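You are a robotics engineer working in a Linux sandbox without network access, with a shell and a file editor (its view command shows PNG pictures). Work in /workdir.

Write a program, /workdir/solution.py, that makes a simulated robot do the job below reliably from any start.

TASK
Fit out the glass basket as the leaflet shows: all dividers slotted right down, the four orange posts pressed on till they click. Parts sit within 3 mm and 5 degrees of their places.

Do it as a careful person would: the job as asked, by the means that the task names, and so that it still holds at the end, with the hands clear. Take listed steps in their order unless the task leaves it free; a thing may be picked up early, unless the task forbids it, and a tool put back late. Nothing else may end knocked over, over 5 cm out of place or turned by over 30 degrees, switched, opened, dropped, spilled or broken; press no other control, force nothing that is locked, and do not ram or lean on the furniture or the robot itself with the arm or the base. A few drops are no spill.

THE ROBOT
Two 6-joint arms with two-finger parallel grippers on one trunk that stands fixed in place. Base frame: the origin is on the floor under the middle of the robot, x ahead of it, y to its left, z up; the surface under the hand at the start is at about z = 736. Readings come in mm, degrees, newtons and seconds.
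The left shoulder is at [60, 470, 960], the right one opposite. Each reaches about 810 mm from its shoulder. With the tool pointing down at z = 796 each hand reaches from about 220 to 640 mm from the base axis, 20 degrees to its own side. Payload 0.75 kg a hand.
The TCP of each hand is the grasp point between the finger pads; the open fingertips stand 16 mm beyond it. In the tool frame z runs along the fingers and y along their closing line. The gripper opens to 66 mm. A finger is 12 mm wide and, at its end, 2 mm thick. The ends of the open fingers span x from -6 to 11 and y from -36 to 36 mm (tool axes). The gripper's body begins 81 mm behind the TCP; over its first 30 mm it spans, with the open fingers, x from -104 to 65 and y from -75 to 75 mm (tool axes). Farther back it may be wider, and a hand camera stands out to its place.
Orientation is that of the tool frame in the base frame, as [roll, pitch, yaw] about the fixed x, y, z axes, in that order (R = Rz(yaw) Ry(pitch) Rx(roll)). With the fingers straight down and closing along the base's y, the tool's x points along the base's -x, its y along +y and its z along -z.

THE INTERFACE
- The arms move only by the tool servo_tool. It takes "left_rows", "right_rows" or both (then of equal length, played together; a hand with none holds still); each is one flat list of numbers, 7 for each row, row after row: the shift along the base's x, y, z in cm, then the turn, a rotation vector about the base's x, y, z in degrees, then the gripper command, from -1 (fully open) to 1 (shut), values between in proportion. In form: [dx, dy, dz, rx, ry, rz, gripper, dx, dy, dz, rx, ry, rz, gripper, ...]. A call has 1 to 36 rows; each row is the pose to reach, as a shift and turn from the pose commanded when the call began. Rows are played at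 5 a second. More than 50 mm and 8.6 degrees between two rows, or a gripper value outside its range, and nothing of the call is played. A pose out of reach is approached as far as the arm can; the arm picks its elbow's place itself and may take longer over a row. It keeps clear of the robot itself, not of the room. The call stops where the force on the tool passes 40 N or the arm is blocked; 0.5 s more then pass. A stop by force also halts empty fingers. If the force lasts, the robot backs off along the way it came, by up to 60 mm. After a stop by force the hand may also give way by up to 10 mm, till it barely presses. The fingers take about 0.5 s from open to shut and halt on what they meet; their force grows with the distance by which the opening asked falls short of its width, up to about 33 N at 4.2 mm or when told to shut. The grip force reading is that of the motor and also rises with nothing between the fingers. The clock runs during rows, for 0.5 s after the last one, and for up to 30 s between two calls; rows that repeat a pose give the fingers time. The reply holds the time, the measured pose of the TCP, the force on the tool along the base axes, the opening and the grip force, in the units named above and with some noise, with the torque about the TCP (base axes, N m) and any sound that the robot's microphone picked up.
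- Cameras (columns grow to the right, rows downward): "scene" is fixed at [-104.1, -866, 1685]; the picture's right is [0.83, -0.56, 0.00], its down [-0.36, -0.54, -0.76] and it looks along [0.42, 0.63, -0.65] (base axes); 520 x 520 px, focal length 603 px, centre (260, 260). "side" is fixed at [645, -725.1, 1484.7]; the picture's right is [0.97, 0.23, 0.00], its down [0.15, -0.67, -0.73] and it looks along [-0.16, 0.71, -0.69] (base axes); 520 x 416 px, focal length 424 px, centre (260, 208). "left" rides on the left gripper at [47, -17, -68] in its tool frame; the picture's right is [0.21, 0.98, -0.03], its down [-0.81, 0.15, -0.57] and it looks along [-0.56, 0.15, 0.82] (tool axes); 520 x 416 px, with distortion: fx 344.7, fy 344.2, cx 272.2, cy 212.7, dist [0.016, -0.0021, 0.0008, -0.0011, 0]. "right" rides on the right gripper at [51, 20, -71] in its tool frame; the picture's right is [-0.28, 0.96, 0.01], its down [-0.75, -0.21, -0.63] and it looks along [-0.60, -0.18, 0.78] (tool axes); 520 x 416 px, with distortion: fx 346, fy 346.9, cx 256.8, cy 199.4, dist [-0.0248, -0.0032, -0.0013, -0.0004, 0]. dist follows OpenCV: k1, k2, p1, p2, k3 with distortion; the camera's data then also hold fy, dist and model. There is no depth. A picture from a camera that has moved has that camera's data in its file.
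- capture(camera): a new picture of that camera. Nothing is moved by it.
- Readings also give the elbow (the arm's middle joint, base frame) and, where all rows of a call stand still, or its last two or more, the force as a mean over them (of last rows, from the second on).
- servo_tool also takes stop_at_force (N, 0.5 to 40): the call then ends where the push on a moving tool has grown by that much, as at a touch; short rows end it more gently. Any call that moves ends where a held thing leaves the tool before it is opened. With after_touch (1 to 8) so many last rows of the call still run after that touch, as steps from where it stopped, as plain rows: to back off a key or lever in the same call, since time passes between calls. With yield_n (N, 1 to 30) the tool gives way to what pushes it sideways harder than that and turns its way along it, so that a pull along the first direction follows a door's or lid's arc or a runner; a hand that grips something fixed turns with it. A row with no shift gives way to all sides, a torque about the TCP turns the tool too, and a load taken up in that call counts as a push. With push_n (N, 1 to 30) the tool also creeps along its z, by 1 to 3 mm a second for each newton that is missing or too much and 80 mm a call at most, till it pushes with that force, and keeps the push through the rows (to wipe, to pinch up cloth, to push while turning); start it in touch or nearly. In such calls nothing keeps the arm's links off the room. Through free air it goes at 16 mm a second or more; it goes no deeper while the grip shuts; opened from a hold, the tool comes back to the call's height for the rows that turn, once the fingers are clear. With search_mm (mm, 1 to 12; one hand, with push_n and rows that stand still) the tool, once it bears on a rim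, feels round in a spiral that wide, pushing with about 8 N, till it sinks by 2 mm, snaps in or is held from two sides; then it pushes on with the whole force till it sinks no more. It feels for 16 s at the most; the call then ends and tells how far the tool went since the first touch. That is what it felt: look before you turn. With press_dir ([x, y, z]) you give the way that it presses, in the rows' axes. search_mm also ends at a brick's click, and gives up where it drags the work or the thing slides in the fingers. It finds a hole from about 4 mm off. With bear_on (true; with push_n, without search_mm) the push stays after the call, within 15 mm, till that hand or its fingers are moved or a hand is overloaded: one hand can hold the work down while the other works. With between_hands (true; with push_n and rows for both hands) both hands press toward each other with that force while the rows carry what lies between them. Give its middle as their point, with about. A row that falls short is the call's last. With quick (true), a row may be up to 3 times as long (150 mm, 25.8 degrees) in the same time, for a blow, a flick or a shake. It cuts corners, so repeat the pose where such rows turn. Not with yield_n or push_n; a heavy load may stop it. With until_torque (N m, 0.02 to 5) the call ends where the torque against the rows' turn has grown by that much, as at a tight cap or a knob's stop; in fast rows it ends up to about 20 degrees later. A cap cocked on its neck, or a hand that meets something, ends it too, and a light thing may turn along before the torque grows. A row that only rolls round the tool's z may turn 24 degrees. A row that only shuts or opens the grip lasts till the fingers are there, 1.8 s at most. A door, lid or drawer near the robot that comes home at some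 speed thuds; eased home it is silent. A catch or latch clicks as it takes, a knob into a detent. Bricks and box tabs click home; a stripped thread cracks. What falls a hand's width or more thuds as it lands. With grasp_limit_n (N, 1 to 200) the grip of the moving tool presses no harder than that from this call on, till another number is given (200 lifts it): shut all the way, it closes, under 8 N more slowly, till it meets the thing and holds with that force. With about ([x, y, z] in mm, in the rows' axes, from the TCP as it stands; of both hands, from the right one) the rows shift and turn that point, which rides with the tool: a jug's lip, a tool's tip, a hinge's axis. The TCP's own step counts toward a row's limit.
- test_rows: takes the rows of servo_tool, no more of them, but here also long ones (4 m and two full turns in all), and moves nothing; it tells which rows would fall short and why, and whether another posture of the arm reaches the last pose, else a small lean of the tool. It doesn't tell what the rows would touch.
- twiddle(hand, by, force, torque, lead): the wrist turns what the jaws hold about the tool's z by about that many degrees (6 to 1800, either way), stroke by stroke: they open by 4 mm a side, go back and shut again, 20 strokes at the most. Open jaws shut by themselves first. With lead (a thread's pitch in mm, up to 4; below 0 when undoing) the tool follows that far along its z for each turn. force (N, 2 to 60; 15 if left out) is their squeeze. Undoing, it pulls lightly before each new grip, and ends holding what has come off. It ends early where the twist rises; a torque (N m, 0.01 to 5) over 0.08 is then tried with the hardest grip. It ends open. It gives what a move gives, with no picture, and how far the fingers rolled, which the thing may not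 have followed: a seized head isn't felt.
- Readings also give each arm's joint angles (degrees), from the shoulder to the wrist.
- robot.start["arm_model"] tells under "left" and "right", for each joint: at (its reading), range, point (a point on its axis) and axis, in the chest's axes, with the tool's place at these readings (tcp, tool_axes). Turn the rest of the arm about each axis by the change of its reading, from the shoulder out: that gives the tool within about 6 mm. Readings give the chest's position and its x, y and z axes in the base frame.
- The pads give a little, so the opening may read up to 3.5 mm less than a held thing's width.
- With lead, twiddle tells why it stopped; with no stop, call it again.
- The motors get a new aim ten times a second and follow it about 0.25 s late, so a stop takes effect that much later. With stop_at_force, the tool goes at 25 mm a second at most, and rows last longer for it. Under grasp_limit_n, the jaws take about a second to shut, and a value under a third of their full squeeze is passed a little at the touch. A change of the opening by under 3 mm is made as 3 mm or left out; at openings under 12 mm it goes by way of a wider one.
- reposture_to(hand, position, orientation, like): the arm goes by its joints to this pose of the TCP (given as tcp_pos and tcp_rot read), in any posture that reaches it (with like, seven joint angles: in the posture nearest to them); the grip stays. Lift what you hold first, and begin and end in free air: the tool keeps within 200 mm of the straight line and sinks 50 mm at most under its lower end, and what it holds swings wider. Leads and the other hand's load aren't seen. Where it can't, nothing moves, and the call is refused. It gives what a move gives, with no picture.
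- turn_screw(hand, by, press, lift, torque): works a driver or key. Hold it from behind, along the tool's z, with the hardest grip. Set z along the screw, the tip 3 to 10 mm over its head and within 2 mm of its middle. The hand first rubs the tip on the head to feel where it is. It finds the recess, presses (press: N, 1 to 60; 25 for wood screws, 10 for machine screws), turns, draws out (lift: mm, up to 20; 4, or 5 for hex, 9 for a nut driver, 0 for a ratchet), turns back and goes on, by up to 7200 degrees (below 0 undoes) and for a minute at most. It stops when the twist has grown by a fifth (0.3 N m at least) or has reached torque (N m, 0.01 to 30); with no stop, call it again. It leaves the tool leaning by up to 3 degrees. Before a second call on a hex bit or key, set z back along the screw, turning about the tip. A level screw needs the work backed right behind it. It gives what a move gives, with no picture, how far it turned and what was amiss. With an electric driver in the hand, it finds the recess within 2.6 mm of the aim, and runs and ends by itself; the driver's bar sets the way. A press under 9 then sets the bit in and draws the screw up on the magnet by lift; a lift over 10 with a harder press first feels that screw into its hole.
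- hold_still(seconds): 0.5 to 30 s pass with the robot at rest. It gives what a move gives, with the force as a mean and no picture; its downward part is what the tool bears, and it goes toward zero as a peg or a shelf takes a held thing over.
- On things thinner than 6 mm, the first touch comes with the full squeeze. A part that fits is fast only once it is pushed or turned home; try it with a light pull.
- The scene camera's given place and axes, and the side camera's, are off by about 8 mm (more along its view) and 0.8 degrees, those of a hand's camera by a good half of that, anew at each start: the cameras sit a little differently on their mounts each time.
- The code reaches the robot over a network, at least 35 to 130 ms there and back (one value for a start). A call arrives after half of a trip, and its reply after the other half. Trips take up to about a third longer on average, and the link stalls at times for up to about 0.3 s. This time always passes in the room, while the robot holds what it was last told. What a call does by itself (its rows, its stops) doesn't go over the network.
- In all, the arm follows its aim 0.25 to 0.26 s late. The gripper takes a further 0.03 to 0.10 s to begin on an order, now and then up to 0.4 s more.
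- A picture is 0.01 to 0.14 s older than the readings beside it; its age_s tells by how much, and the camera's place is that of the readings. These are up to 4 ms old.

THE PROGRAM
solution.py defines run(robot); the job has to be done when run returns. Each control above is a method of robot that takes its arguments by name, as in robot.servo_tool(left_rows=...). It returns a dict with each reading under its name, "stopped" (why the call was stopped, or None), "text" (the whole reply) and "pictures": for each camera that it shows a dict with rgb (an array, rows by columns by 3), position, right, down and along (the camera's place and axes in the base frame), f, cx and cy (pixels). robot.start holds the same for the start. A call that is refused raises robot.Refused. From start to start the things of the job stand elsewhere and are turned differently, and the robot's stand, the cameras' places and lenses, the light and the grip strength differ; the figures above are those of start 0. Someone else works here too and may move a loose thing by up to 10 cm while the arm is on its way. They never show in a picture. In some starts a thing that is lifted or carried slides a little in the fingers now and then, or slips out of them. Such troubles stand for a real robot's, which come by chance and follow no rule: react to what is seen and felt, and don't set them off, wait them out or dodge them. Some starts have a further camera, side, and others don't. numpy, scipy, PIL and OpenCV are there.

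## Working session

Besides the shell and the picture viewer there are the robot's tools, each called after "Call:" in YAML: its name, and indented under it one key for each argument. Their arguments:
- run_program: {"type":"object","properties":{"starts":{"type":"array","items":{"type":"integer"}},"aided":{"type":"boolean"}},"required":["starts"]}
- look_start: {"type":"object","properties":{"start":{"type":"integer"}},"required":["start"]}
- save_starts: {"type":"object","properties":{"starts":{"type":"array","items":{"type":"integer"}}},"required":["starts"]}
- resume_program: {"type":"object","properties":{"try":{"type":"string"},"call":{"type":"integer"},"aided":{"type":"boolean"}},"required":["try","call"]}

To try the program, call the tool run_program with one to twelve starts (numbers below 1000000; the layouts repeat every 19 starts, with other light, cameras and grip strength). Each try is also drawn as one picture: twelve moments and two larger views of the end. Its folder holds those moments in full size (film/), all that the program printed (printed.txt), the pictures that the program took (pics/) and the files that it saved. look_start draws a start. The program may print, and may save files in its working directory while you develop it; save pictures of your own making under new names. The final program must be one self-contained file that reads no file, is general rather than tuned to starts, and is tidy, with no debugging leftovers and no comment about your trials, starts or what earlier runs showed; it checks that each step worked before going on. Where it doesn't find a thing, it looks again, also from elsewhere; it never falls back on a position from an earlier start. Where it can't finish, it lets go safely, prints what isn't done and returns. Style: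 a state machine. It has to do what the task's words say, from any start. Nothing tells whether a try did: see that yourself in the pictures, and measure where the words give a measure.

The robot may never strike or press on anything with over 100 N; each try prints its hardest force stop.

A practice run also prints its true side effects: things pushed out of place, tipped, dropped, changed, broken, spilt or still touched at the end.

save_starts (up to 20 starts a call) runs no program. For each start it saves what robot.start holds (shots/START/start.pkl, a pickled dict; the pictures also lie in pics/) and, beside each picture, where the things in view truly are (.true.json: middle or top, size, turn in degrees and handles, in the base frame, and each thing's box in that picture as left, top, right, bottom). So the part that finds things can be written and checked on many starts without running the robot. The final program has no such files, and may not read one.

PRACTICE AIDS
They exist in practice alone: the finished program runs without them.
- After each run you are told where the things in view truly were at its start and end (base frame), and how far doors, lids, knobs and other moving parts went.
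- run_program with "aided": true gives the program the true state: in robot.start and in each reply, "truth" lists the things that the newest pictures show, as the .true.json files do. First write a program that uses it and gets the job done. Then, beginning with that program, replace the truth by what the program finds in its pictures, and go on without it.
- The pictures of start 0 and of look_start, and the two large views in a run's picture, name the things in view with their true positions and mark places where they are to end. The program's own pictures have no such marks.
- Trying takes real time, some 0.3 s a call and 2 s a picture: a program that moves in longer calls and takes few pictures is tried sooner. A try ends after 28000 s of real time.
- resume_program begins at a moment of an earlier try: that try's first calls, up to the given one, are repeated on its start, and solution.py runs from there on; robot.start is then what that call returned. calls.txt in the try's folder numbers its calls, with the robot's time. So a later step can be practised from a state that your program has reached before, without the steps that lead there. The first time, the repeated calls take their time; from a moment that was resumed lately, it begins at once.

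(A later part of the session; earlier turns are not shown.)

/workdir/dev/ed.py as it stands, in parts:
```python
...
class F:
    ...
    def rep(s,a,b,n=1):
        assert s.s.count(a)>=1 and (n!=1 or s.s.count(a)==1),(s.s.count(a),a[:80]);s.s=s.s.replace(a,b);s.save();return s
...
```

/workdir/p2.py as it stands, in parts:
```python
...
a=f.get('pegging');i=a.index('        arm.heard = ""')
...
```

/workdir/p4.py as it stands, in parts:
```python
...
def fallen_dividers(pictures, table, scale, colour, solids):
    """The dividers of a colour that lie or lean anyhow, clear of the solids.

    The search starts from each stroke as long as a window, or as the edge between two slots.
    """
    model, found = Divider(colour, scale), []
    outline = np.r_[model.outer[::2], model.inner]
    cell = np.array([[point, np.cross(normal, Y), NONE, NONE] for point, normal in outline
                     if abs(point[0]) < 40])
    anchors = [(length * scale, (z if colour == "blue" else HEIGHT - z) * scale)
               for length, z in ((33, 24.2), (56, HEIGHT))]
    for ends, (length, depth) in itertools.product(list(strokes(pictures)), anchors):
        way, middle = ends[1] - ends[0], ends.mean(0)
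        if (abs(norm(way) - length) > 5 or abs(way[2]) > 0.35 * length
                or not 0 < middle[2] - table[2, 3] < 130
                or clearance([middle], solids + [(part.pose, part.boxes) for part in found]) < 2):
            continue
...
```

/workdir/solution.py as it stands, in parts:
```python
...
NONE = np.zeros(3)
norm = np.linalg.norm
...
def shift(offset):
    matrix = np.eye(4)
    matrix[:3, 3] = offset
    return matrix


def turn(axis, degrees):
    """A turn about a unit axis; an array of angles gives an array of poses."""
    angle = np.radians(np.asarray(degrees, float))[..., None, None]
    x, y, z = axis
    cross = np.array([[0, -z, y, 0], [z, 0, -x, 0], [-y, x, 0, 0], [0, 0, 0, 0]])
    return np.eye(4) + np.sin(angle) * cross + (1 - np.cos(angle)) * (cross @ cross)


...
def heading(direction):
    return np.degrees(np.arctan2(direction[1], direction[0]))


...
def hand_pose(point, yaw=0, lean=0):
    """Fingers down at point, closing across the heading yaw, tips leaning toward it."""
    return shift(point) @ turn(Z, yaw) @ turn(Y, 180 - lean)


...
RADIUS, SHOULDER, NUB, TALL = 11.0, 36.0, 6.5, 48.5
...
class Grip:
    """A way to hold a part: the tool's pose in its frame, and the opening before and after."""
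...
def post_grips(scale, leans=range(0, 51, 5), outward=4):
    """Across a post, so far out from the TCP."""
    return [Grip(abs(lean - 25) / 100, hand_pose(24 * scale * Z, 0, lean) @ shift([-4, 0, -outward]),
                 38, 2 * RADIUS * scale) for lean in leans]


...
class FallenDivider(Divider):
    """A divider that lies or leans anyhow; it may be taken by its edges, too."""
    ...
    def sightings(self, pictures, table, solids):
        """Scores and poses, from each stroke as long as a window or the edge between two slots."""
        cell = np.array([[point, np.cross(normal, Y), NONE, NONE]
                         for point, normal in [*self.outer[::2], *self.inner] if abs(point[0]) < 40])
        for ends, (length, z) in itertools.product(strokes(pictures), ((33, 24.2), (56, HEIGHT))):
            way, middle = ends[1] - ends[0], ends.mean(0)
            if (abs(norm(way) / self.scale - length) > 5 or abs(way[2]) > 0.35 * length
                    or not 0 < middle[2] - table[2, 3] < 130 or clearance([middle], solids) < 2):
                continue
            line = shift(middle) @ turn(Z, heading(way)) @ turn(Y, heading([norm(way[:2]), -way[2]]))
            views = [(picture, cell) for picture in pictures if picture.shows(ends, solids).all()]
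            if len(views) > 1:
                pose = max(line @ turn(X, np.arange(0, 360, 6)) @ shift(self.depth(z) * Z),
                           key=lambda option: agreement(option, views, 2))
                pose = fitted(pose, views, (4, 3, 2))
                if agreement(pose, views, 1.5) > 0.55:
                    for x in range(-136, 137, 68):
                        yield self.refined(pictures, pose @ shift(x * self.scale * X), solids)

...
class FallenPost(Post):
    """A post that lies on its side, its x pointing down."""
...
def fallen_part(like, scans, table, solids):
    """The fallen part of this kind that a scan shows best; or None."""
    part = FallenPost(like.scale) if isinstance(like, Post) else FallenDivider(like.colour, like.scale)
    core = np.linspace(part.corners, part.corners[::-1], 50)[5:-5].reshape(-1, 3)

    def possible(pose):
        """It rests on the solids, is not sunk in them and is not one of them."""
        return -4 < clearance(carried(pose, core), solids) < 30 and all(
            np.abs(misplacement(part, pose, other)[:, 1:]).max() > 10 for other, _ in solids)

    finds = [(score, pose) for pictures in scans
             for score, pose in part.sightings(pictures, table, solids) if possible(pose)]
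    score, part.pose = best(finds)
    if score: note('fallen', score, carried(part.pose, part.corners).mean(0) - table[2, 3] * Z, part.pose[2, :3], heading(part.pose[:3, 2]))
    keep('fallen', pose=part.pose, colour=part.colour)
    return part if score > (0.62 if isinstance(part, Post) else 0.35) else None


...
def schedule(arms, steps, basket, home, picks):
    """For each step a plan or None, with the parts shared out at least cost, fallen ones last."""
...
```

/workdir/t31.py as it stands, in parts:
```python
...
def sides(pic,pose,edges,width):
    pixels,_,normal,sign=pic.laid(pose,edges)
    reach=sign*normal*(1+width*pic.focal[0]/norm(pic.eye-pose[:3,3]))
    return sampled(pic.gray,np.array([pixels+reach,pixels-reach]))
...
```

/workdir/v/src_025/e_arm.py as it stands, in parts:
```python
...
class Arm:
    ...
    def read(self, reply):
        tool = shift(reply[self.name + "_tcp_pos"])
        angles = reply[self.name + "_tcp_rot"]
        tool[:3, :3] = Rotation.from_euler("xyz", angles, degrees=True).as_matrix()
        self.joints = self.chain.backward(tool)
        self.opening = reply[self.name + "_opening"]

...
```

```bash
cd /workdir && sed -n 1,360p src/f_job.py
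```

```text
# --------------------------------------------------------------------------
# Planning: which part, by which hand and with which grip, for each step
# --------------------------------------------------------------------------

EASY = 0.92                     # the most strain that a plan may ask of an arm
TABLE = np.array([[[-2000, -2000, -100], [2000, 2000, 0]]])
Plan = collections.namedtuple("Plan", "cost arm grip part")


class Step:
    """A part that the leaflet asks for, and its seat in the basket's frame."""

    def __init__(self, name, part, seat, at_home=False):
        self.name, self.part, self.seat, self.at_home = name, part, seat, at_home


def leaflet_steps(scale):
    """Grey dividers from left to right, blue ones from near to far, then the posts.

    The near posts are pressed only with the basket at its own place, wholly on the table.
    """
    top = (DIVIDER_SEAT + HEIGHT) * Z
    return ([Step(f"grey divider {k + 1} from the left", Divider("grey", scale),
                  shift((top - slot * Y) * scale)) for k, slot in enumerate(SLOTS)]
            + [Step(f"blue divider {k + 1} from the front", Divider("blue", scale),
                    shift((top + slot * X) * scale) @ turn(Z, 90)) for k, slot in enumerate(SLOTS)]
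            + [Step(f"{depth} {side} post", Post(scale),
                    shift(np.array([x * PEG, y * PEG, POST_SEAT]) * scale), x < 0)
               for depth, x in (("far", 1), ("near", -1))
               for side, y in (("left", 1), ("right", -1))])


def easiest(arm, part, pose, hold, rise=70):
    """The strain and the tool's pose for a hold on a part, which may be turned as it fits."""
    options = []
    for spin in turn(Z, part.spins):
        tool = pose @ spin @ hold
        outward = wrapped(heading(-tool[:3, 0]) - heading(tool[:3, 3] - arm.chain.shoulder))
        if abs(outward) < 125:
            strain = max(arm.strain(tool, part.sink), arm.strain(raised(tool, rise)))
            options.append((strain ** 2 + (strain > EASY) + abs(outward) / 200, strain, tool))
    return cheapest(options)[1:] if options else (np.inf, pose @ hold)


@functools.cache
def room_between(grip, other):
    """The gap between two hands that hold a divider together."""
    return max(gap(hand_balls(grip.pose), hand_balls(spin @ other.pose))
               for spin in turn(Z, Divider.spins))


def regrips(pick, put):
    """How often a part has to be gripped anew to get from the one grip to the other."""
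    if put.arm is pick.arm and put.grip is pick.grip:
        return 0
    if isinstance(pick.part, Post):
        return 2 if pick.part.fallen else np.inf
    return 2 if put.arm is pick.arm else 1 if room_between(pick.grip, put.grip) > 15 else 3


def meeting_place(giver, held, hold, height):
    """The strain and a divider's pose at which both hands, each from its side, have these holds."""
    _, y, z = -(held + hold)[:3, 2]
    roll = turn(X, heading([z, y]))
    wrists = [carried(roll @ tool, -giver.chain.hand * Z) for tool in (held, hold)]
    bearing = turn(Z, 90 * giver.side - heading(wrists[0] - wrists[1])) @ roll
    poses = (shift([x, y, height]) @ turn(X, tilt) @ bearing
             for x in (400, 350, 450) for y in (0, 40, -40) for tilt in (0, 8, -8))
    return cheapest((max(giver.strain(pose @ held), giver.other.strain(pose @ hold)), pose)
                    for pose in poses)


def pickings(arms, parts, solids, colours):
    """The ways to take the parts of these colours; touching another thing costs much."""
    for part in (part for part in parts if part.colour in colours):
        around = solids + [(other.pose, other.boxes) for other in parts if other is not part]
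        for arm, grip in itertools.product(arms, part.picks):
            strain, tool = easiest(arm, part, part.pose, grip.pose, 100)
            if strain < EASY and abs(tool[2, 1]) < 0.7:
                lack = sum(max(0, 3 - clearance(carried(backed(tool, distance),
                                                        hand_points(grip.opening)), around))
                           for distance in (0, 12, 24))
                if lack < 13:
                    yield Plan(grip.cost + strain ** 2 + (lack / 3) ** 2, arm, grip, part)


def placings(arms, step, basket):
    """The ways to put a step's part in, with the basket at this pose."""
    for arm, grip in itertools.product(arms, step.part.puts):
        strain, _ = easiest(arm, step.part, basket @ step.seat, grip.pose)
        if strain < EASY:
            yield Plan(grip.cost + strain ** 2, arm, grip, step.part)


def offers(arms, step, basket, picks):
    """For each part its cheapest plan for the step."""
    puts, plans = list(placings(arms, step, basket)), []
    for pick in picks:
        cost = min((put.cost + 2 * regrips(pick, put) for put in puts), default=np.inf)
        way = norm(pick.part.pose[:3, 3] - carried(basket, step.seat[:3, 3]))
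        if cost < np.inf:
            plans.append(pick._replace(cost=pick.cost + cost + (way / 500) ** 2))
    return {plan.part: plan for plan in sorted(plans, key=lambda plan: -plan.cost)}


def schedule(arms, steps, basket, home, picks):
    """For each step a plan or None, with the parts shared out at least cost, fallen ones last."""
    result = []
    for colour, like in itertools.groupby(steps, lambda step: step.part.colour):
        fitting = [pick for pick in picks if pick.part.colour == colour]
        tables = [offers(arms, step, home if step.at_home else basket, fitting) for step in like]
        parts = [*dict.fromkeys(pick.part for pick in fitting), *[None] * len(tables)]
        shares = ([table.get(part) for table, part in zip(tables, order)]
                  for order in itertools.permutations(parts, len(tables)))
        result += min(shares, key=lambda plans: ([plan is None for plan in plans],
                                                 [plan.part.fallen for plan in plans if plan],
                                                 sum(plan.cost for plan in plans if plan)))
    return result


# --------------------------------------------------------------------------
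# The job
# --------------------------------------------------------------------------

TRAVEL = 140.0                  # everything travels at least this high over the table
SHOVE = 25.0                    # the work itself slides the basket by less, from look to look
DRAG = 7.0                      # the sliding basket trails the hand's aim by about this much
PATIENCE = 7                    # so many troubles in one step end the job
WORK = np.array([480.0, 0.0, 738.0])        # where the first look goes
CALIBRATION_VIEWS = (           # eye and target from the basket's middle, spin; for the left arm
    ([-200, 230, 440], [0, 0, 0], 0), ([-60, 300, 330], [0, 30, 0], -35),
    ([-120, 250, 240], [-10, 30, 0], 35), ([-90, 90, 360], [-30, 30, 0], -50),
    ([-100, 100, 250], [-40, 60, 0], 0), ([-110, 110, 350], [-20, 20, 0], 50),
    ([-250, 60, 250], [-20, 20, 0], -35), ([-290, 40, 340], [-30, 0, 0], 30),
    ([-220, 220, 300], [-20, 20, 0], 0))
SCAN_VIEWS = (                  # eye and target from the middle of a stretch of the table
    ([-150, -70, 380], [-130, -30, 60]), ([-150, 70, 380], [-130, 30, 60]),
    ([-10, 60, 360], [10, 30, 60]), ([-10, -60, 360], [10, -30, 60]))


class Job:
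    """The state machine: each state is a method that gives the next one."""

    def __init__(self, robot):
        self.arms = left, right = Arm(robot, "left"), Arm(robot, "right")
        left.other, right.other = right, left
        self.basket = Basket(0.97)
        self.pose = self.table = shift(WORK)        # the basket's pose: now, and when first seen
        self.drawn = NONE                           # how far this program has slid the basket
        self.steps = leaflet_steps(1)               # the steps still to do
        self.parts = []                             # the loose parts
        self.stands = []                            # where the posts stood at first
        self.basket_scans, self.tray_scans = [], []
        self.plan = self.goal = None
        self.calibrated, self.troubles = False, 0

    @property
    def seat(self):
        return self.pose @ self.steps[0].seat

    @property
    def home(self):
        return shift(-self.drawn) @ self.pose

    @property
    def holder(self):
        return next((arm for arm in self.arms if arm.load), None)

    @property
    def missing(self):
        """Whether too few parts of the kind that is due have been found."""
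        wanted = [step.part.colour for step in self.steps]
        found = [part.colour for part in self.parts]
        return any(found.count(colour) < wanted.count(colour) for colour in wanted[:1])

    @property
    def clicked(self):
        return any(sound in arm.heard for arm in self.arms for sound in ("snap", "click"))

    @property
    def solids(self):
        return [(self.pose, TABLE), *self.basket.solids(self.pose)]

    @property
    def crowd(self):
        return self.solids + [(part.pose, part.boxes) for part in self.parts]

    @property
    def aside(self):
        """After each trouble, looks are taken from somewhere else."""
        return min(self.troubles, 2) * 25 * turn(Z, 140 * self.troubles)[:3, 0]

    # ---- moves ----

    def aloft(self, arm, tool):
        return raised(tool, max(0, self.pose[2, 3] + TRAVEL - arm.lowest(tool)))

    def rise(self, arm):
        target = self.aloft(arm, arm.tool)
        if target[2, 3] > arm.tool[2, 3] + 5:
            arm.slide(target, 15)

    def travel(self, arm, target):
        """Go up, across and down to the target."""
        above = self.aloft(arm, target)
        self.rise(arm)
        arm.asked = 0 if arm.load else WIDE
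        arm.swing(above)
        if above[2, 3] > target[2, 3]:
            arm.slide(target, 15)

    def park(self, arm):
        spot = [340, self.table[1, 3] + 370 * arm.side, 1000]
        target = self.aloft(arm, hand_pose(spot, -15 * arm.side, 5))
        if norm(arm.tool[:3, 3] - target[:3, 3]) > 30:
            self.travel(arm, target)

    def watch(self, arm, points, normal):
        """Have this arm look down at points near the other hand, along about the normal."""
        others, middle = arm.other.balls(arm.other.tool), points.mean(0)
        options = []
        for bearing, slope, distance, spin in itertools.product(
                range(50, 190, 10), (30, 42, 54), (290, 350, 420), (0, 20, -20)):
            way = (turn(Z, bearing * arm.side) @ turn(Y, -slope))[:3, 0]
            tool = arm.looking(middle + distance * way + self.aside, middle, spin)
            crowding = max(0, 1 - (gap(arm.balls(tool), others) - 50) / 100)
            options.append((max(arm.strain(tool), crowding) ** 4 + distance / 500 + abs(spin) / 400
                            - abs(way @ normal), tool))
        options.sort(key=lambda option: option[0])
        _, tool = cheapest((cost - 2 * arm.would_see(tool, points), tool)
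                           for cost, tool in options[:60])
        self.travel(arm, tool)

    def take(self, arm, part, pose, hold, width):
        """Come down on a part, which is at pose(), and shut the fingers on it."""
        tool = pose() @ hold
        arm.slide(backed(tool, 46), 8)
        arm.settle(backed(tool, 46), 2)
        if part.fallen:
            arm.slide(backed(tool, 14), 10)
            arm.settle(backed(tool, 14), 0.8, lever=50)
        arm.slide(tool, 10, free=not part.fallen)
        if not part.fallen:
            arm.settle(tool, 1.2, tries=3)
        note('at part', difference(arm.tool, tool))
        miss = carried(inverse(arm.tool) @ pose(), hold[:3, 3])
        arm.set_fingers(0, 4)
        note('shut', arm.opening, difference(arm.tool, tool))
        if not arm.holds or abs(arm.opening - width) > 5:
            raise Trouble("the fingers missed the part")
        arm.load, arm.other.load = copy.copy(self.steps[0].part), None
        arm.load.pose, arm.load.in_hand = part.pose, shift(miss * [1, 0, 1]) @ inverse(hold)

    def let_go(self, arm):
        if arm.asked == 0:
            arm.set_fingers(min(arm.opening + 14, WIDE))
        arm.load = None
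        self.rise(arm)

    # ---- looks ----

    def sight(self, arm, known):
        """Look at the empty basket; gives a sight for calibrate and the pose seen, or None."""
        picture = arm.photograph()
        guess = self.pose if known else self.basket.spotted(picture, shift(WORK))
        seen = self.basket.sought(picture, guess)
        note(arm.name, 'sight', None if seen is None else difference(seen, guess))
        if seen is None:
            return None
        tints = self.basket.rim_tints(picture, seen, self.basket.in_view(picture, seen)[1])
        arm.balance = arm.balance * (BEIGE / np.median(tints, 0)) ** 0.5
        camera = inverse(seen) @ picture.pose
        camera[:3, 3] /= self.basket.scale
        return (arm, picture.joints, camera), seen

    def scan(self, arm, middle):
        """Pictures from above of the stretch of the table around a pose."""
        self.park(arm.other)
        pictures = []
        for eye, target in SCAN_VIEWS:
            self.travel(arm, arm.viewpoint(*carried(middle, [eye + self.aside, target]),
                                           yaw=heading(middle[:3, 0])))
            pictures.append(arm.photograph())
        return pictures

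    def follow_basket(self, pictures):
        pictures = [picture.behind([(self.seat, step.part.boxes) for step in self.steps[:1]])
                    for picture in pictures]
        pose = self.basket.followed(pictures, self.pose)
        if pose is None:
            raise Trouble("the basket is not in sight")
        note('basket', difference(pose, self.pose)[2:5])
        keep('followed', before=self.pose, pose=pose, contents=list(self.basket.contents), blockers=[p.blockers for p in pictures])
        way = pose[:3, 3] - self.pose[:3, 3]
        self.pose, self.drawn = pose, self.drawn + way * (norm(way) < SHOVE)

    def look_at_load(self, arm):
        """Measure how the part lies in the hand; gives both hands' pictures."""
        if not arm.holds:
            raise Trouble("the part has left the hand")
        pictures = arm.photograph(), arm.other.photograph()
        pose = arm.load.in_fingers(*pictures, arm.tool, [(self.pose, self.basket.boxes)])
        if pose is None:
            raise Trouble("the part in the hand is not in sight")
        arm.load.in_hand = inverse(arm.tool) @ pose
        keep('held', pose=pose, colour=arm.load.colour, basket=self.pose)
        return [picture.behind([(pose, arm.load.boxes)]) for picture in pictures]

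    def check_hold(self, arm):
        """Make sure that the part still lies in the hand so that it can be put in."""
        self.follow_basket(self.look_at_load(arm))
        if self.approach() is None:
            raise Trouble("the part cannot be put in the way it is held")

    def check_entry(self, arm):
        """Make sure that the lower end of the part in the hand has entered its seat."""
        self.follow_basket(self.look_at_load(arm))
        part = arm.load
        off = misplacement(part, arm.tool @ part.in_hand, self.seat)
        note('entry', np.abs(off[:, :2]).max(0), off[:, 2].min() - part.entry, off[:, 2].max() - part.entry)
        if not part.has_entered(np.abs(off[:, :2]).max(), part.entry - off[:, 2].max()):
            raise Trouble("the part has not entered its seat")

    def is_home(self, pictures):
        """Whether the step's part is right down in its seat; its pose there is noted."""
        part = self.steps[0].part
        part.pose = part.at_seat(pictures, self.seat, [(self.pose, self.basket.bulk * [1, 1, 0.9])])
        return (part.pose is not None and (self.clicked or isinstance(part, Divider))
                and misplacement(part, part.pose, self.seat)[:, 2].max() < 2.5 + self.clicked)

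    # ---- choices ----

    def approach(self):
        """The tool's pose with the part in the hand in its seat; None if it is held amiss."""
        arm, part = self.holder, self.holder.load
        strain, tool = easiest(arm, part, self.seat, inverse(part.in_hand))
        room = clearance(carried(tool, hand_points(round(arm.opening))), self.solids)
        note('carry strain', strain, room)
        return tool if strain < 1.08 and room > part.least_room and part.held_aright else None

    def place_for_basket(self, lacks):
        """Where to draw the basket, as little as will do, so that lacks(its pose) is least."""
        pulls = range(0, 101, 10)
        _, pull = cheapest((lacks(self.home @ shift(-pull * X)), pull) for pull in pulls)
        return self.home @ shift(-(pull + min(pull, 8)) * X)

    def post_put_aside(self):
        """The post in the hand, standing or lying where a post once stood, easy to take."""
        arm, scale, options = self.holder, self.basket.scale, []
        free = [stand for stand in self.stands if clearance([stand + 20 * Z], self.crowd) > 15]
        for stand, yaw in itertools.product(free, [None, *range(0, 360, 20)]):
            post = Post(scale) if yaw is None else FallenPost(scale)
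            post.pose = post.lying(stand + RADIUS * scale * Z, yaw) if post.fallen else shift(stand)
            post.in_hand = arm.load.in_hand
            strain, tool = easiest(arm, post, post.pose, inverse(post.in_hand))
            if strain < EASY and clearance(carried(tool, hand_points(30)), self.crowd) > 0:
                picks = pickings(self.arms, [post], self.crowd, [post.colour])
                options += [(plan.cost + post.fallen, post) for plan
                            in offers(self.arms, self.steps[0], self.pose, picks).values()]
        return cheapest(options)[1] if options else arm.load
```

```bash
cd /workdir && sed -n 361,700p src/f_job.py; cat dev/rec.py; cat smoke.py
```

```text
    def step_done(self):
        step = self.steps.pop(0)
        self.basket.contents.append((step.seat, step.part.boxes))
        self.troubles = 0
        for arm in self.arms:
            arm.heard = ""
        return self.choosing

    def after_trouble(self):
        self.troubles += 1
        if self.troubles < PATIENCE:
            return self.recovering
        return self.finishing if self.troubles < PATIENCE + 3 else None

    # ---- states ----

    def calibrating(self):
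        """Find the basket, and learn from its grid where each arm truly is."""
        left, right = self.arms
        sights, misses = [], []
        self.park(left)
        for arm, views in ((left, CALIBRATION_VIEWS[:-1]), (right, CALIBRATION_VIEWS),
                           (left, CALIBRATION_VIEWS[-1:])):
            self.park(arm.other)
            mirror = np.array([1, arm.side, 1])
            for eye, target, spin in views:
                middle = self.pose[:3, 3] if sights else WORK + 2 * self.aside
                arm.swing(arm.viewpoint(middle + mirror * eye, middle + mirror * target,
                                        spin * arm.side))
                found = self.sight(arm, bool(sights))
                if found:
                    sights.append(found[0])
                    self.pose, scale, misses = calibrate(self.arms, sights, found[1],
                                                         self.basket.scale)
                    self.table, self.basket = self.pose, Basket(scale)
        note('cal', self.pose[:3, 3], heading(self.pose[:3, 0]), self.basket.scale * 354.6, misses)
        for a in self.arms: note(a.offsets, difference(a.camera, a.mount), a.balance)
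        keep('basket', pose=self.pose, scale=self.basket.scale)
        good = [sight[0] for sight, miss in zip(sights, misses) if miss < 2]
        if min(good.count(left), good.count(right)) < 5 or misses[-1] > 4:
            raise Trouble("the sights of the basket are too few or disagree")
        self.steps, self.troubles = leaflet_steps(self.basket.scale), 0
        self.calibrated = True
        return self.surveying

    def surveying(self):
        """Find the parts that stand on both sides of the basket."""
        self.parts, self.tray_scans = [], []
        for arm in self.arms:
            side = self.table @ shift([-10, 350 * arm.side, 0])
            self.tray_scans.append(self.scan(arm, side))
            pictures = [picture.behind([(self.pose, self.basket.bulk)])
                        for picture in self.tray_scans[-1]]
            self.parts += standing_dividers(pictures, side, self.basket.scale)
            self.parts += standing_posts(pictures, side, self.basket.scale)
        self.stands = self.stands or [part.pose[:3, 3] for part in self.parts
                                      if isinstance(part, Post)]
        note('found', [part.colour for part in self.parts])
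        keep('survey', parts=[(p.colour, p.pose) for p in self.parts], basket=self.pose, contents=list(self.basket.contents))
        return self.searching if self.missing and self.basket_scans else self.choosing

    def searching(self):
        """A part is missing from the trays: see whether it is at its seat, or has fallen."""
        if self.is_home(sum(self.basket_scans, [])):
            return self.step_done()
        part = copy.copy(self.steps[0].part)
        if part.pose is None:
            part = fallen_part(part, self.basket_scans + self.tray_scans, self.pose, self.crowd)
            if part is None:
                return self.choosing
        self.parts.append(part)
        over_basket = [(self.pose, self.basket.bulk * [0.97, 0.97, 2])]
        if clearance(carried(part.pose, [NONE, *part.corners]), over_basket) > 0:
            return self.searching if self.missing else self.choosing
        self.plan = cheapest(pickings(self.arms, [part], self.solids, [part.colour]))
        return self.picking

    def choosing(self):
        """Take the leaflet's next step, and choose the part, the hand and the grip for it."""
        if norm(self.drawn) > 20 and all(step.at_home for step in self.steps):
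            self.goal = self.home
            return self.sliding_basket
        if not self.steps:
            return self.finishing
        if self.missing and self.troubles < 2:
            raise Trouble("a part is missing")
        note('====', self.steps[0].name)
        colours = [step.part.colour for step in self.steps]
        picks = list(pickings(self.arms, self.parts, self.solids, colours[:1]))
        like = self.steps[:colours.count(colours[0])]
        plans = schedule(self.arms, like, self.pose, self.home, picks)
        if None in plans:
            picks = list(pickings(self.arms, self.parts, self.solids, colours))

            def lacks(pose):
                return [not plan for plan in schedule(self.arms, self.steps, pose, self.home, picks)]

            self.goal = self.place_for_basket(lacks)
            if lacks(self.goal)[:len(like)] < [not plan for plan in plans]:
                return self.sliding_basket
        self.plan = plans[0]
        if self.plan is None:
            raise Trouble(f"no part is in reach for the {self.steps[0].name}")
        note('plan', self.plan.cost, self.plan.arm.name, self.plan.grip.pose[:3, 3], np.degrees(np.arcsin(self.plan.grip.pose[0, 2])), self.plan.part.pose[:3, 3])
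        return self.picking

    def sliding_basket(self):
        """Draw the basket near by its front wall, or push it back to its place."""
        wall = np.array([-(INNER + OUTER) / 2, 0, RIM]) * self.basket.scale
        options = []
        for arm, lean in itertools.product(self.arms, range(0, 31, 10)):
            hold = hand_pose(wall - 6 * Z, -90 * arm.side, lean) @ shift(-4 * X)
            strain = max(arm.strain(raised(pose, rise) @ hold)
                         for pose in (self.pose, self.goal) for rise in (0, 90))
            options += [] if arm.load else [(strain + lean / 200, arm, hold)]
        _, arm, hold = cheapest(options)
        note('slide basket', difference(self.goal, self.pose), arm.name, _)
        self.park(arm.other)
        self.travel(arm, raised(self.pose @ hold, 60))
        if not arm.other.load:
            self.watch(arm.other, carried(self.pose, self.basket.rims[::20, 0]), self.pose[:3, 1])
        self.follow_basket([arm.photograph() for arm in self.arms if not arm.load])
        arm.asked = 30
        arm.settle(raised(self.pose @ hold, 40), 2)
        arm.slide(self.pose @ hold, 10)
        arm.set_fingers(0, 4)
        note('wall', arm.opening)
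        if not arm.holds:
            raise Trouble("the fingers missed the basket's wall")
        home, way = self.home, self.goal[:3, 3] - self.pose[:3, 3]
        try:
            arm.slide(shift(DRAG * way / (norm(way) + 1)) @ self.goal @ hold, 5, free=False)
            arm.follow([arm.joints], free=False)
        finally:
            slid = levelled(arm.tool @ inverse(hold))
            self.pose = raised(slid, home[2, 3] - slid[2, 3])
            self.drawn = self.pose[:3, 3] - home[:3, 3]
        self.let_go(arm)
        self.follow_basket([arm.photograph() for arm in self.arms if not arm.load])
        note('off goal', difference(self.pose, self.goal))
        self.drawn = self.pose[:3, 3] - home[:3, 3]
        if norm(self.goal[:3, 3] - self.pose[:3, 3]) > 0.8 * norm(way):
            raise Trouble("the basket has hardly moved")
        return self.carrying if self.holder else self.choosing

    def picking(self):
        """Look at the part from close by, grip it and lift it clear."""
        _, arm, grip, part = self.plan
        _, tool = easiest(arm, part, part.pose, grip.pose, 100)
        part.pose = tool @ inverse(grip.pose)
        self.park(arm.other)
        back = 20 * isinstance(part, Post)
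        self.travel(arm, tool @ shift([back, 0, (75 - back * tool[2, 0]) / tool[2, 2]]))
        self.parts.remove(part)
        pose = part.followed(arm.photograph().behind(self.crowd if part.fallen else []))
        if pose is None and (part.fallen or self.troubles < 2):
            raise Trouble("the part is no longer where it was")
        part.pose = part.pose if pose is None else pose
        arm.asked = grip.opening
        self.take(arm, part, lambda: part.pose, grip.pose, grip.width)
        if isinstance(part, Post) and norm(part.pose[:3, 3] - self.seat[:3, 3]) < 10:
            self.watch(arm.other, carried(self.seat, part.corners), tool[:3, 1])
            return self.pressing
        arm.slide(backed(arm.tool, 30), 6, free=False)
        self.rise(arm)
        return self.carrying

    def carrying(self):
        """See whether the hand can put its part in, the way it holds it."""
        arm, part = self.holder, self.holder.load
        if not arm.holds:
            raise Trouble("the part has left the hand")
        if self.approach() is not None:
            return self.slotting if isinstance(part, Divider) else self.pegging

        def lacks(pose):
            return not any(placings(self.arms, self.steps[0], pose))

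        if lacks(self.pose):
            self.goal = self.place_for_basket(lacks)
            return self.sliding_basket
        if isinstance(part, Divider):
            return self.handing_over
        arm.load = self.post_put_aside()
        return self.setting_down

    def handing_over(self):
        """Pass the divider to the other hand, in the air."""
        giver, taker, part = self.holder, self.holder.other, self.holder.load
        held = inverse(part.in_hand)
        grips = ([(put.cost, put.grip) for put in placings([taker], self.steps[0], self.pose)]
                 or [(grip.cost + grip.pose[0, 3] / 50, grip) for grip in part.puts])
        options = []
        for spin in turn(Z, part.spins):
            holds = ((cost, spin @ grip.pose) for cost, grip in grips)
            cost, hold = cheapest(
                (cost + max(0, 30 - gap(hand_balls(held), hand_balls(hold))) / 20, hold)
                for cost, hold in holds)
            strain, meeting = meeting_place(giver, held, hold, self.pose[2, 3] + 230)
            options.append((cost + strain ** 4, meeting, hold))
        _, meeting, hold = cheapest(options)
        note('meet', meeting[:3, 3], _, hold[:3, 3], np.degrees(np.arcsin(hold[0, 2])), gap(hand_balls(held), hand_balls(hold)), giver.strain(meeting @ held), taker.strain(meeting @ hold))
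        self.park(taker)
        self.travel(giver, meeting @ held)
        self.watch(taker, carried(meeting, part.outer[::4, 0]), meeting[:3, 1])
        self.look_at_load(giver)
        taker.swing(backed(giver.tool @ part.in_hand @ hold, 60) @ shift(-30 * Z))
        taker.asked = 30
        self.take(taker, part, lambda: giver.tool @ part.in_hand, hold, part.size[1])
        giver.set_fingers(min(giver.opening + 27, WIDE))
        giver.slide(backed(giver.tool, 40) @ shift(-30 * Z), 12)
        return self.carrying

    def slotting(self):
        """Lead the divider's ends into their guides, the farther one first, and lower it."""
        arm, part = self.holder, self.holder.load
        tool = self.approach()
        seat = inverse(self.pose) @ tool @ part.in_hand
        self.park(arm.other)
        self.travel(arm, raised(tool, part.entry + 32))
        around = carried(raised(self.seat, part.entry + 20), part.outer[::4, 0] * [1, 1, 1.4])
        self.watch(arm.other, around, self.seat[:3, 1])
        self.check_hold(arm)
        away = -np.sign(carried(inverse(part.in_hand), NONE)[0])

        def held(height, ahead=0.0, dip=0.0):
            """The tool's pose with the divider's foot at this height over the rim."""
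            foot = shift(-part.size[2] * Z)
            return (self.pose @ seat @ foot @ shift([away * ahead, 0, part.entry + height])
                    @ turn(Y, away * dip) @ inverse(part.in_hand @ foot))

        arm.slide(held(15, -2, 2.8), 6)
        arm.settle(held(15, -2, 2.8), 1.5, lever=200)
        note('over slot', difference(arm.tool, held(15, -2, 2.8)))
        arm.follow([arm.joints_for(held(*stage)) for stage in (
            (8, -2, 2.8), (2, -2, 2.8), (0, -2, 2.8), (0, 1.5, 2.8), (0, 1.5, 2.8), (-4, 1.5, 1.8),
            (-8, 1.5, 0.8), (-12, 0.5, 0))], free=False)
        self.check_entry(arm)
        arm.slide(held(-part.entry - 3 - 2 * self.troubles), 6, free=False)
        note('down', difference(arm.tool, held(-part.entry)), last(arm.name + '_force'))
        self.let_go(arm)
        arm.set_fingers(WIDE)
        return self.checking

    def pegging(self):
        """Set the post on its peg."""
        arm, part = self.holder, self.holder.load
        tool = self.approach()
        seat = inverse(self.pose) @ tool @ part.in_hand
        self.park(arm.other)
        self.travel(arm, raised(tool, part.entry + 20))
        self.watch(arm.other, carried(self.seat, part.corners), tool[:3, 1])
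        self.check_hold(arm)
        tool = self.pose @ seat @ inverse(part.in_hand)
        arm.slide(raised(tool, part.entry + 5), 6)
        arm.settle(raised(tool, part.entry + 5), 0.8, lever=40)
        note('over peg', difference(arm.tool, raised(tool, part.entry + 5)))
        arm.slide(raised(tool, 6), 6, free=False)
        return self.pressing

    def pressing(self):
        """Press the post, ever harder, till it clicks."""
        arm = self.holder
        tool = arm.tool
        for force in (22, 34, 46, 58, 70):
            if not self.clicked:
                self.check_entry(arm)
                arm.press(force)
        self.let_go(arm)
        self.travel(arm, arm.viewpoint(carried(tool, [70, 0, -190]), self.seat[:3, 3] + 20 * Z,
                                       yaw=heading(tool[:3, 1]) - 90))
        return self.checking

    def checking(self):
        """See that the part is home, now that the hand is off it."""
        pictures = [arm.photograph() for arm in self.arms]
        self.follow_basket(pictures)
        if not self.is_home(pictures):
            raise Trouble("the part is not home")
        return self.step_done()

    def setting_down(self):
        """Put the part back where it was taken from, or else leave it at its seat."""
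        arm, part = self.holder, self.holder.load
        options = (easiest(arm, part, place, inverse(part.in_hand))
                   for place in (part.pose, raised(self.seat, part.entry)))
        _, tool = cheapest((max(strain, 1.1), tool) for strain, tool in options)
        self.park(arm.other)
        self.travel(arm, raised(tool, 30))
        arm.settle(raised(tool, 30), 1.5)
        arm.slide(tool, 6, free=False)
        self.let_go(arm)
        return self.after_trouble()

    def recovering(self):
        """Get both hands clear and find the basket again; then go on from what there is."""
        for arm in self.arms:
            arm.ease_off()
            if self.clicked or not (arm.load and arm.holds):
                self.let_go(arm)
        for arm in sorted(self.arms, key=lambda arm: arm is self.holder):
            self.park(arm)
        if not self.calibrated:
            return self.calibrating
        self.basket_scans = [self.scan(arm, self.pose @ shift(90 * arm.side * Y))
                             for arm in self.arms if not arm.load]
        self.follow_basket(sum(self.basket_scans, []))
        return self.carrying if self.holder else self.surveying

    def finishing(self):
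        """Leave with empty hands, clear of the work."""
        if self.holder and self.holder.holds and not self.clicked and self.troubles <= PATIENCE:
            self.setting_down()
        for arm in self.arms:
            arm.ease_off()
            self.let_go(arm)
        for arm in self.arms:
            self.park(arm)


def run(robot):
    job = Job(robot)
    state = job.calibrating
    while state:
        try:
            state = state()
        except (Trouble, robot.Refused, ValueError, cv2.error) as trouble:
            print(f"{state.__name__}: {trouble}")
            note('TROUBLE', state.__name__, trouble, '' if isinstance(trouble, Trouble) else _tb.format_exc())
            state = job.after_trouble()
    for step in job.steps:
        print("Not done:", step.name)


# ---- development recorder ----
import pickle as _pk, time as _time, traceback as _tb
np.set_printoptions(precision=2,suppress=True,linewidth=220)
_NOTES=[];_LOG=[]
def note(*a):
    _NOTES.append(f'[{len(_LOG)}] '+' '.join(f'{x:.2f}' if isinstance(x,float) else str(x) for x in a))
_KEPT=[]
def keep(tag,**kw): _KEPT.append((len(_LOG),tag,kw))
class _Rec:
    def __init__(s,r): s.r=r;s.start=r.start;s.Refused=r.Refused;s.truth=r.start.get('truth')
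    def __getattr__(s,name):
        def f(**kw):
            o=getattr(s.r,name)(**kw);d=dict(o);s.truth=o.get('truth')
            d['pictures']={c:dict(p,rgb=cv2.imencode('.png',p['rgb'])[1]) for c,p in o.get('pictures',{}).items()}
            _LOG.append((name,kw,d))
            odd={k:v for k,v in o.items() if v and not any(k.endswith(x) for x in('angles','text','elbow','taken','torque','_rot','force','_pos','position','z of','pictures','time_s','axes','opening','truth','so far'))}
            if odd: note('REPLY',odd)
            return o
        return f
_run=run
def run(robot):
    t=_time.time()
    try: _run(_Rec(robot))
    except BaseException:
        note(_tb.format_exc());print(_tb.format_exc()[-200:])
    finally:
        note('real',_time.time()-t,'cpu',_time.process_time())
        open('notes.txt','w').write('\n'.join(_NOTES)+'\n')
        _pk.dump((robot.start,_LOG,_KEPT),open('log.pkl','wb'))
def last(key): return _LOG[-1][2].get(key)
# replay a logged run against solution.py till the calls differ: python3 smoke.py RUN
import pickle,sys,cv2,os,traceback
st,L,K=pickle.load(open(f'/workdir/runs/{sys.argv[1]}/log.pkl','rb'))
class End(BaseException): pass
class R:
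    start=st;n=0
    class Refused(Exception): pass
    def __getattr__(s,name):
        def f(**kw):
            if R.n>=len(L) or L[R.n][0]!=name or set(kw)!=set(L[R.n][1]) or kw.get('camera')!=L[R.n][1].get('camera'): print('replayed',R.n,'of',len(L));os._exit(0)
            d=dict(L[R.n][2]);R.n+=1;d['pictures']={c:dict(p,rgb=cv2.imdecode(p['rgb'],1)) for c,p in d['pictures'].items()};return d
        return f
g={};exec(compile(open('/workdir/solution.py').read(),'solution.py','exec'),g);os.chdir('/tmp');g['run'](R())
```

```bash
cd /workdir && cat > mkfinal.py <<'EOF'
import ast,glob,re,sys
text=open('src/0_head.txt').read()+''.join(open(f).read() for f in sorted(glob.glob('src/*.py')))
tree=ast.parse(text)
def dev(n):
    if isinstance(n,ast.Expr) and isinstance(n.value,ast.Call) and getattr(n.value.func,'id','') in('note','keep'): return True
    if isinstance(n,(ast.If,ast.For)) and not n.orelse and all(dev(b) for b in n.body): return True
    return False
drop=set()
for n in ast.walk(tree):
    if isinstance(n,ast.stmt) and dev(n): drop|=set(range(n.lineno,n.end_lineno+1))
lines=[l for k,l in enumerate(text.split('\n'),1) if k not in drop]
out='\n'.join(lines).rstrip()+'\n'
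ast.parse(out)
assert not re.search(r'\b(note|keep|last)\(|_tb',out)
open(sys.argv[1],'w').write(out)
for k,l in enumerate(out.split('\n'),1):
    if len(l)>100: print('LONG',k,len(l),l.strip()[:70])
# unused names
tree=ast.parse(out)
for f in ast.walk(tree):
    if isinstance(f,ast.FunctionDef):
        st={n.id for n in ast.walk(f) if isinstance(n,ast.Name) and isinstance(n.ctx,ast.Store)}|{a.arg for a in f.args.args}
        ld={n.id for n in ast.walk(f) if isinstance(n,ast.Name) and isinstance(n.ctx,ast.Load)}
        for v in st-ld-{'_','self'}: print('UNUSED local',f.name,v)
words=re.findall(r'\w+',out)
import collections
c=collections.Counter(words)
for n in ast.walk(tree):
    if isinstance(n,(ast.FunctionDef,ast.ClassDef)) and c[n.name]<2 and n.name not in('run','__init__'): print('UNUSED def',n.name)
    if isinstance(n,ast.Name) and isinstance(n.ctx,ast.Store) and n.id.isupper() and c[n.id]<2: print('UNUSED const',n.id)
    if isinstance(n,ast.Attribute) and isinstance(n.ctx,ast.Store) and not any(isinstance(m,ast.Attribute) and m.attr==n.attr and isinstance(m.ctx,ast.Load) for m in ast.walk(tree)): print('UNUSED attr',n.attr)
print(len(lines),'lines')
EOF
cat > src/0_head.txt <<'EOF'
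"""Fit out the glass basket: four grey dividers, four blue ones across them, four posts.

The hands' cameras first look at the basket's floor grid from many sides.  That gives
the basket's place, the kit's size and where each arm truly is.  The parts are then
found in their trays and put in one by one: one hand holds the part while the other
watches it, and every part is checked in its seat before the next one is begun.

The states (see Job):

    calibrating -> surveying -> choosing -> picking -> carrying
        a divider:  (handing_over ->) slotting -> checking -> choosing
        a post:     pegging -> pressing -> checking -> choosing
    choosing -> sliding_basket, to bring far seats in reach and to put the basket back
    choosing -> finishing, when nothing is left to do
    any trouble -> recovering -> carrying (-> setting_down) or surveying (-> searching)
"""

EOF
python3 mkfinal.py v/final_a.py; python3 -m pyflakes v/final_a.py 2>&1 | head; python3 -m pycodestyle --max-line-length=100 v/final_a.py 2>&1 | head
```

```text
LONG 655 101 return [Grip(abs(lean - 25) / 100, hand_pose(24 * scale * Z, 0, lean) 
LONG 887 101 for point, normal in [*self.outer[::2], *self.inner] if abs(point[0]) 
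LONG 893 101 line = shift(middle) @ turn(Z, heading(way)) @ turn(Y, heading([norm(w
LONG 1054 103 part = FallenPost(like.scale) if isinstance(like, Post) else FallenDiv
LONG 1786 101 return [not plan for plan in schedule(self.arms, self.steps, pose, sel
UNUSED local matches score
2014 lines
python3.13: No module named pyflakes
python3.13: No module named pycodestyle
```

```bash
cd /workdir && ls runs/025_start130 runs/025_start130/film; cat vm.py | head -20
```

```text
runs/025_start130:
calls.txt
film
film.png
log.pkl
notes.txt
pics
printed.txt
solution.py

runs/025_start130/film:
00_0s.png
01_31s.png
02_64s.png
03_100s.png
04_132s.png
05_167s.png
06_210s.png
07_264s.png
08_331s.png
09_435s.png
10_538s.png
11_643s.png
# montage across runs: python3 vm.py [s0.8] run:n,n-m ...
exec(open('dev/u.py').read())
sel=sys.argv[1:];sc=1.0;cols=3
if sel[0].startswith('s'): sc=float(sel[0][1:]);sel=sel[1:];cols=int(3.2/sc)
ims=[]
for a in sel:
    run,ns=a.split(':');run=run.replace('/','_start')
    S,K=shots(run);st,L,KK=load(run);k=K['basket']['scale'] if 'basket' in K else 1
    want=lambda n:any((int(a.split('-')[0])<=n<=int(a.split('-')[-1])) for a in ns.split(','))
    for P in S:
        if not want(P.n): continue
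        im=canvas(P)
        for n,tag,kw in KK:
            if tag in('held','seated') and 0<=n-P.n<=1:
                part=Post(k) if kw['colour']=='orange' else Divider(kw['colour'],k);eye=carried(inverse(kw['pose']),P.eye)
                e=part.outline(eye) if kw['colour']=='orange' else part.face(eye) if tag=='held' and abs(eye[1])>40 else part.top
                P.blockers=P.blockers[:2];p=carried(kw['pose'],e[:,0]);dots(im,P,p[P.shows(p)],col=(0,255,0))
        ims.append(label(im,f'{run} {P.n} {P.name}'))
show(ims,min(cols,len(ims)),sc)
```

View /workdir/runs/025_start130/film.png

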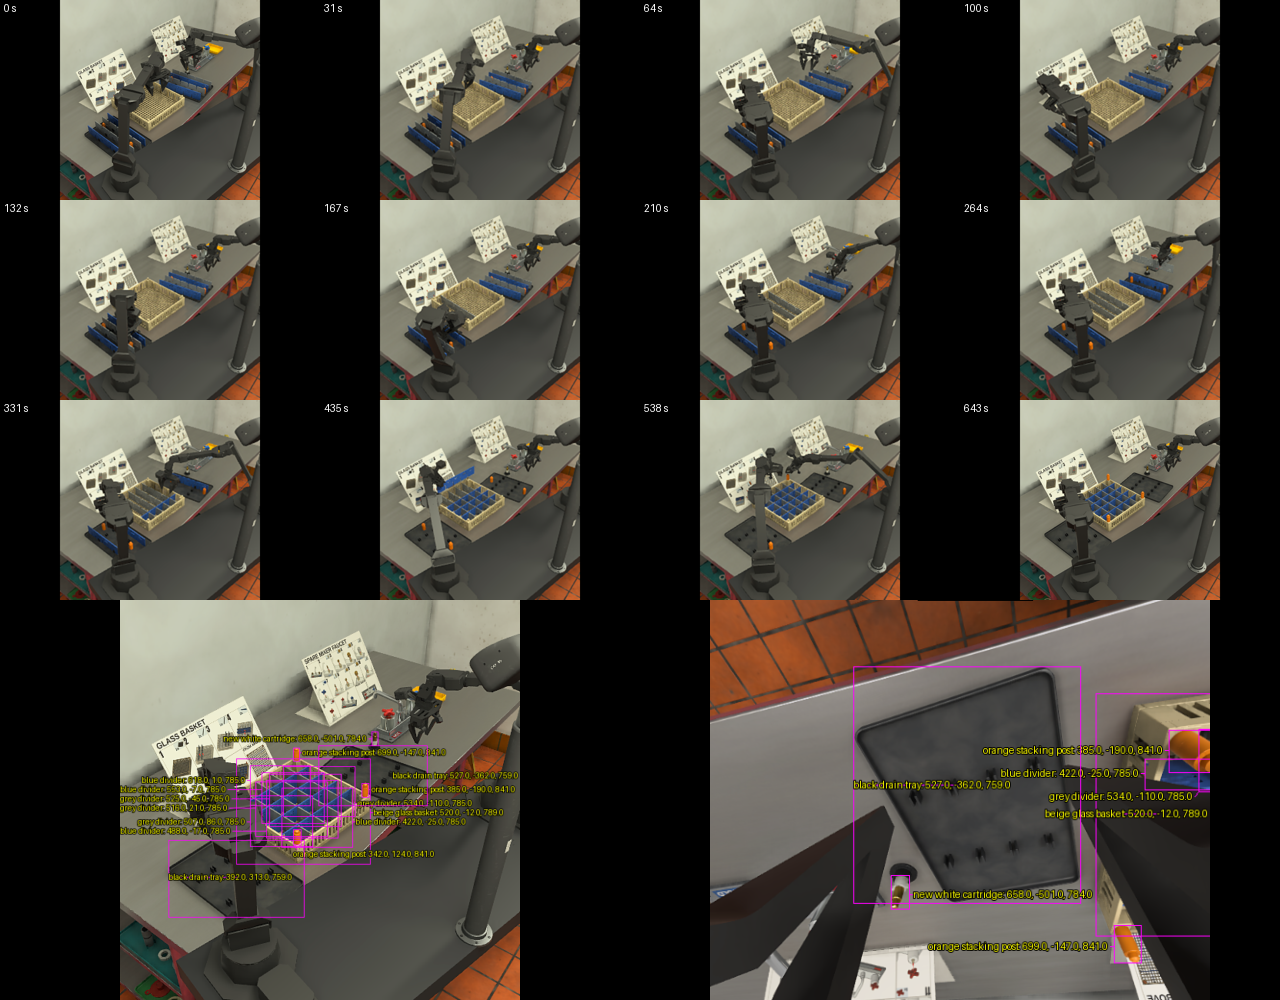

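```bash
cd /workdir && grep -n "seated\|snap\|====" runs/025_start130/notes.txt | tail -16 | cut -c1-200; cat dev/ed.py
```

```text
138:[213] ==== blue divider 3 from the front
154:[238] seated 0.84 -0.77 [-0.14 -0.77  0.11 -0.94]
155:[238] ==== blue divider 4 from the front
171:[262] seated 0.89 -0.39 [-0.28 -0.39  0.13 -0.94]
172:[262] ==== far left post
187:[284] REPLY {'heard': 'snap'}
189:[289] seated 0.96 0.61 [0.96 0.96] [-0.31  0.07]
190:[289] ==== far right post
204:[313] REPLY {'heard': 'snap'}
207:[319] seated 0.96 0.78 [0.96 0.96] [-0.5  -0.21]
208:[319] ==== near left post
226:[345] REPLY {'heard': 'snap'}
229:[351] seated 0.96 -0.48 [0.96 0.95] [0.31 0.24]
230:[351] ==== near right post
245:[373] REPLY {'heard': 'snap'}
248:[379] seated 0.96 -0.52 [0.96 0.96] [-0.14 -0.27]
import re
class F:
    def __init__(s,n):
        import glob
        s.p=glob.glob(f'/workdir/src/{n}*')[0];s.s=open(s.p).read()
    def rep(s,a,b,n=1):
        assert s.s.count(a)>=1 and (n!=1 or s.s.count(a)==1),(s.s.count(a),a[:80]);s.s=s.s.replace(a,b);s.save();return s
    def span(s,name,after=''):
        o=s.s.index(after) if after else 0
        m=re.compile(r'^( *)(@[\w.]+\n *)?(def|class) '+name+r'\b',re.M).search(s.s,o);assert m,name
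        e=re.compile(r'\n\n+(?= {0,%d}\S)'%len(m[1])).search(s.s,m.end())
        return m.start(),(e.start()+1 if e else len(s.s.rstrip('\n'))+1)
    def fn(s,name,new,after=''):
        a,b=s.span(name,after);new=new.strip('\n')
        s.s=s.s[:a]+new+'\n'+s.s[b:] if new else s.s[:a].rstrip('\n')+'\n'+s.s[b:];s.save();return s
    def add(s,name,new,after=''):
        a,b=s.span(name,after);new=new.strip('\n');s.s=s.s[:b]+('\n' if new[0]==' ' else '\n\n')+new+'\n'+s.s[b:];s.save();return s
    def get(s,name,after=''):
        a,b=s.span(name,after);return s.s[a:b]
    def save(s): open(s.p,'w').write(s.s)
```

```bash
cd /workdir && python3 - <<'EOF'
exec(open('dev/ed.py').read())
d=F('d_')
d.rep('''    return [Grip(abs(lean - 25) / 100, hand_pose(24 * scale * Z, 0, lean) @ shift([-4, 0, -outward]),
                 38, 2 * RADIUS * scale) for lean in leans]''',
'''    return [Grip(abs(lean - 25) / 100,
                 hand_pose(24 * scale * Z, 0, lean) @ shift([-4, 0, -outward]),
                 38, 2 * RADIUS * scale) for lean in leans]''')
d.rep('''        cell = np.array([[point, np.cross(normal, Y), NONE, NONE]
                         for point, normal in [*self.outer[::2], *self.inner] if abs(point[0]) < 40])''',
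'''        cell = np.array([[point, np.cross(normal, Y), NONE, NONE] for point, normal
                         in [*self.outer[::2], *self.inner] if abs(point[0]) < 40])''')
d.rep('''            line = shift(middle) @ turn(Z, heading(way)) @ turn(Y, heading([norm(way[:2]), -way[2]]))
''','''            dip = heading([norm(way[:2]), -way[2]])
            line = shift(middle) @ turn(Z, heading(way)) @ turn(Y, dip)
''')
d.rep('''    part = FallenPost(like.scale) if isinstance(like, Post) else FallenDivider(like.colour, like.scale)
''','''    part = (FallenPost(like.scale) if isinstance(like, Post)
            else FallenDivider(like.colour, like.scale))
''')
f=F('f_')
f.rep('''                return [not plan for plan in schedule(self.arms, self.steps, pose, self.home, picks)]
''','''                return [not plan for plan
                        in schedule(self.arms, self.steps, pose, self.home, picks)]
''')
EOF
python3 mkfinal.py solution.py && python3 -m py_compile solution.py && sed -i 's/^g={};exec/g={"np_":0};exec/' smoke.py && time python3 -u smoke.py 025_start130; grep -n "#" solution.py | grep -v "# ---" | cut -c1-140
```

```text
UNUSED local matches score
2018 lines
31:# Poses: 4 x 4 matrices in mm; angles in degrees
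177:# Pictures, and fitting a thing's edges to them
179:# An edge sample is four vectors in the thing's frame: its point, the edge's
180:# direction, the way to its brighter side (or NONE) and the side from which it
181:# shows (or NONE).
408:# The basket.  The kit's measures are for scale 1; the scale is measured.
416:BEIGE = np.array([1.11, 1.04, 0.85])        # each camera is balanced to show the rim like this
596:# The parts
1072:# An arm: its true pose from its readings, and moves that allow for friction
1076:SAG = np.array([0, 0.21, 0.11, 0.6, 0.6, 0])                # degrees for each N m of own weight
1077:GIVE = np.array([0.2, 0.27, 0.19, 0.6, 0.42, 0.6])           # degrees for each N m of load
1078:PLAY = np.array([0.13, 0.58, 0.42, 0.12, 0.17, 0.18])       # half the dead band of friction
1080:SIGHT_HOLE = np.array([20, 0, 16])      # the camera aims through this point of the tool's frame
1086:TRUNK_EDGE = np.array([165, 833])       # x and z of the front edge of the robot's own platform
1125:        self.asked, self.adrift = WIDE, False       # adrift: the aim is known only roughly
1348:# Planning: which part, by which hand and with which grip, for each step
1351:EASY = 0.92                     # the most strain that a plan may ask of an arm
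1468:# The job
1471:TRAVEL = 140.0                  # everything travels at least this high over the table
1472:SHOVE = 25.0                    # the work itself slides the basket by less, from look to look
1473:DRAG = 7.0                      # the sliding basket trails the hand's aim by about this much
1474:PATIENCE = 7                    # so many troubles in one step end the job
1475:WORK = np.array([480.0, 0.0, 738.0])        # where the first look goes
1476:CALIBRATION_VIEWS = (           # eye and target from the basket's middle, spin; for the left arm
1482:SCAN_VIEWS = (                  # eye and target from the middle of a stretch of the table
1494:        self.pose = self.table = shift(WORK)        # the basket's pose: now, and when first seen
1495:        self.drawn = NONE                           # how far this program has slid the basket
1496:        self.steps = leaflet_steps(1)               # the steps still to do
1497:        self.parts = []                             # the loose parts
1498:        self.stands = []                            # where the posts stood at first
real	0m36.462s
user	0m41.924s
sys	0m0.472s
```

```bash
cd /workdir && sed -i 's/^GIVE = np.array(\[0.2, 0.27, 0.19, 0.6, 0.42, 0.6\])           #/GIVE = np.array([0.2, 0.27, 0.19, 0.6, 0.42, 0.6])          #/' src/e_arm.py && python3 mkfinal.py solution.py && cp solution.py v/final_a.py
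```

```text
UNUSED local matches score
2018 lines
```

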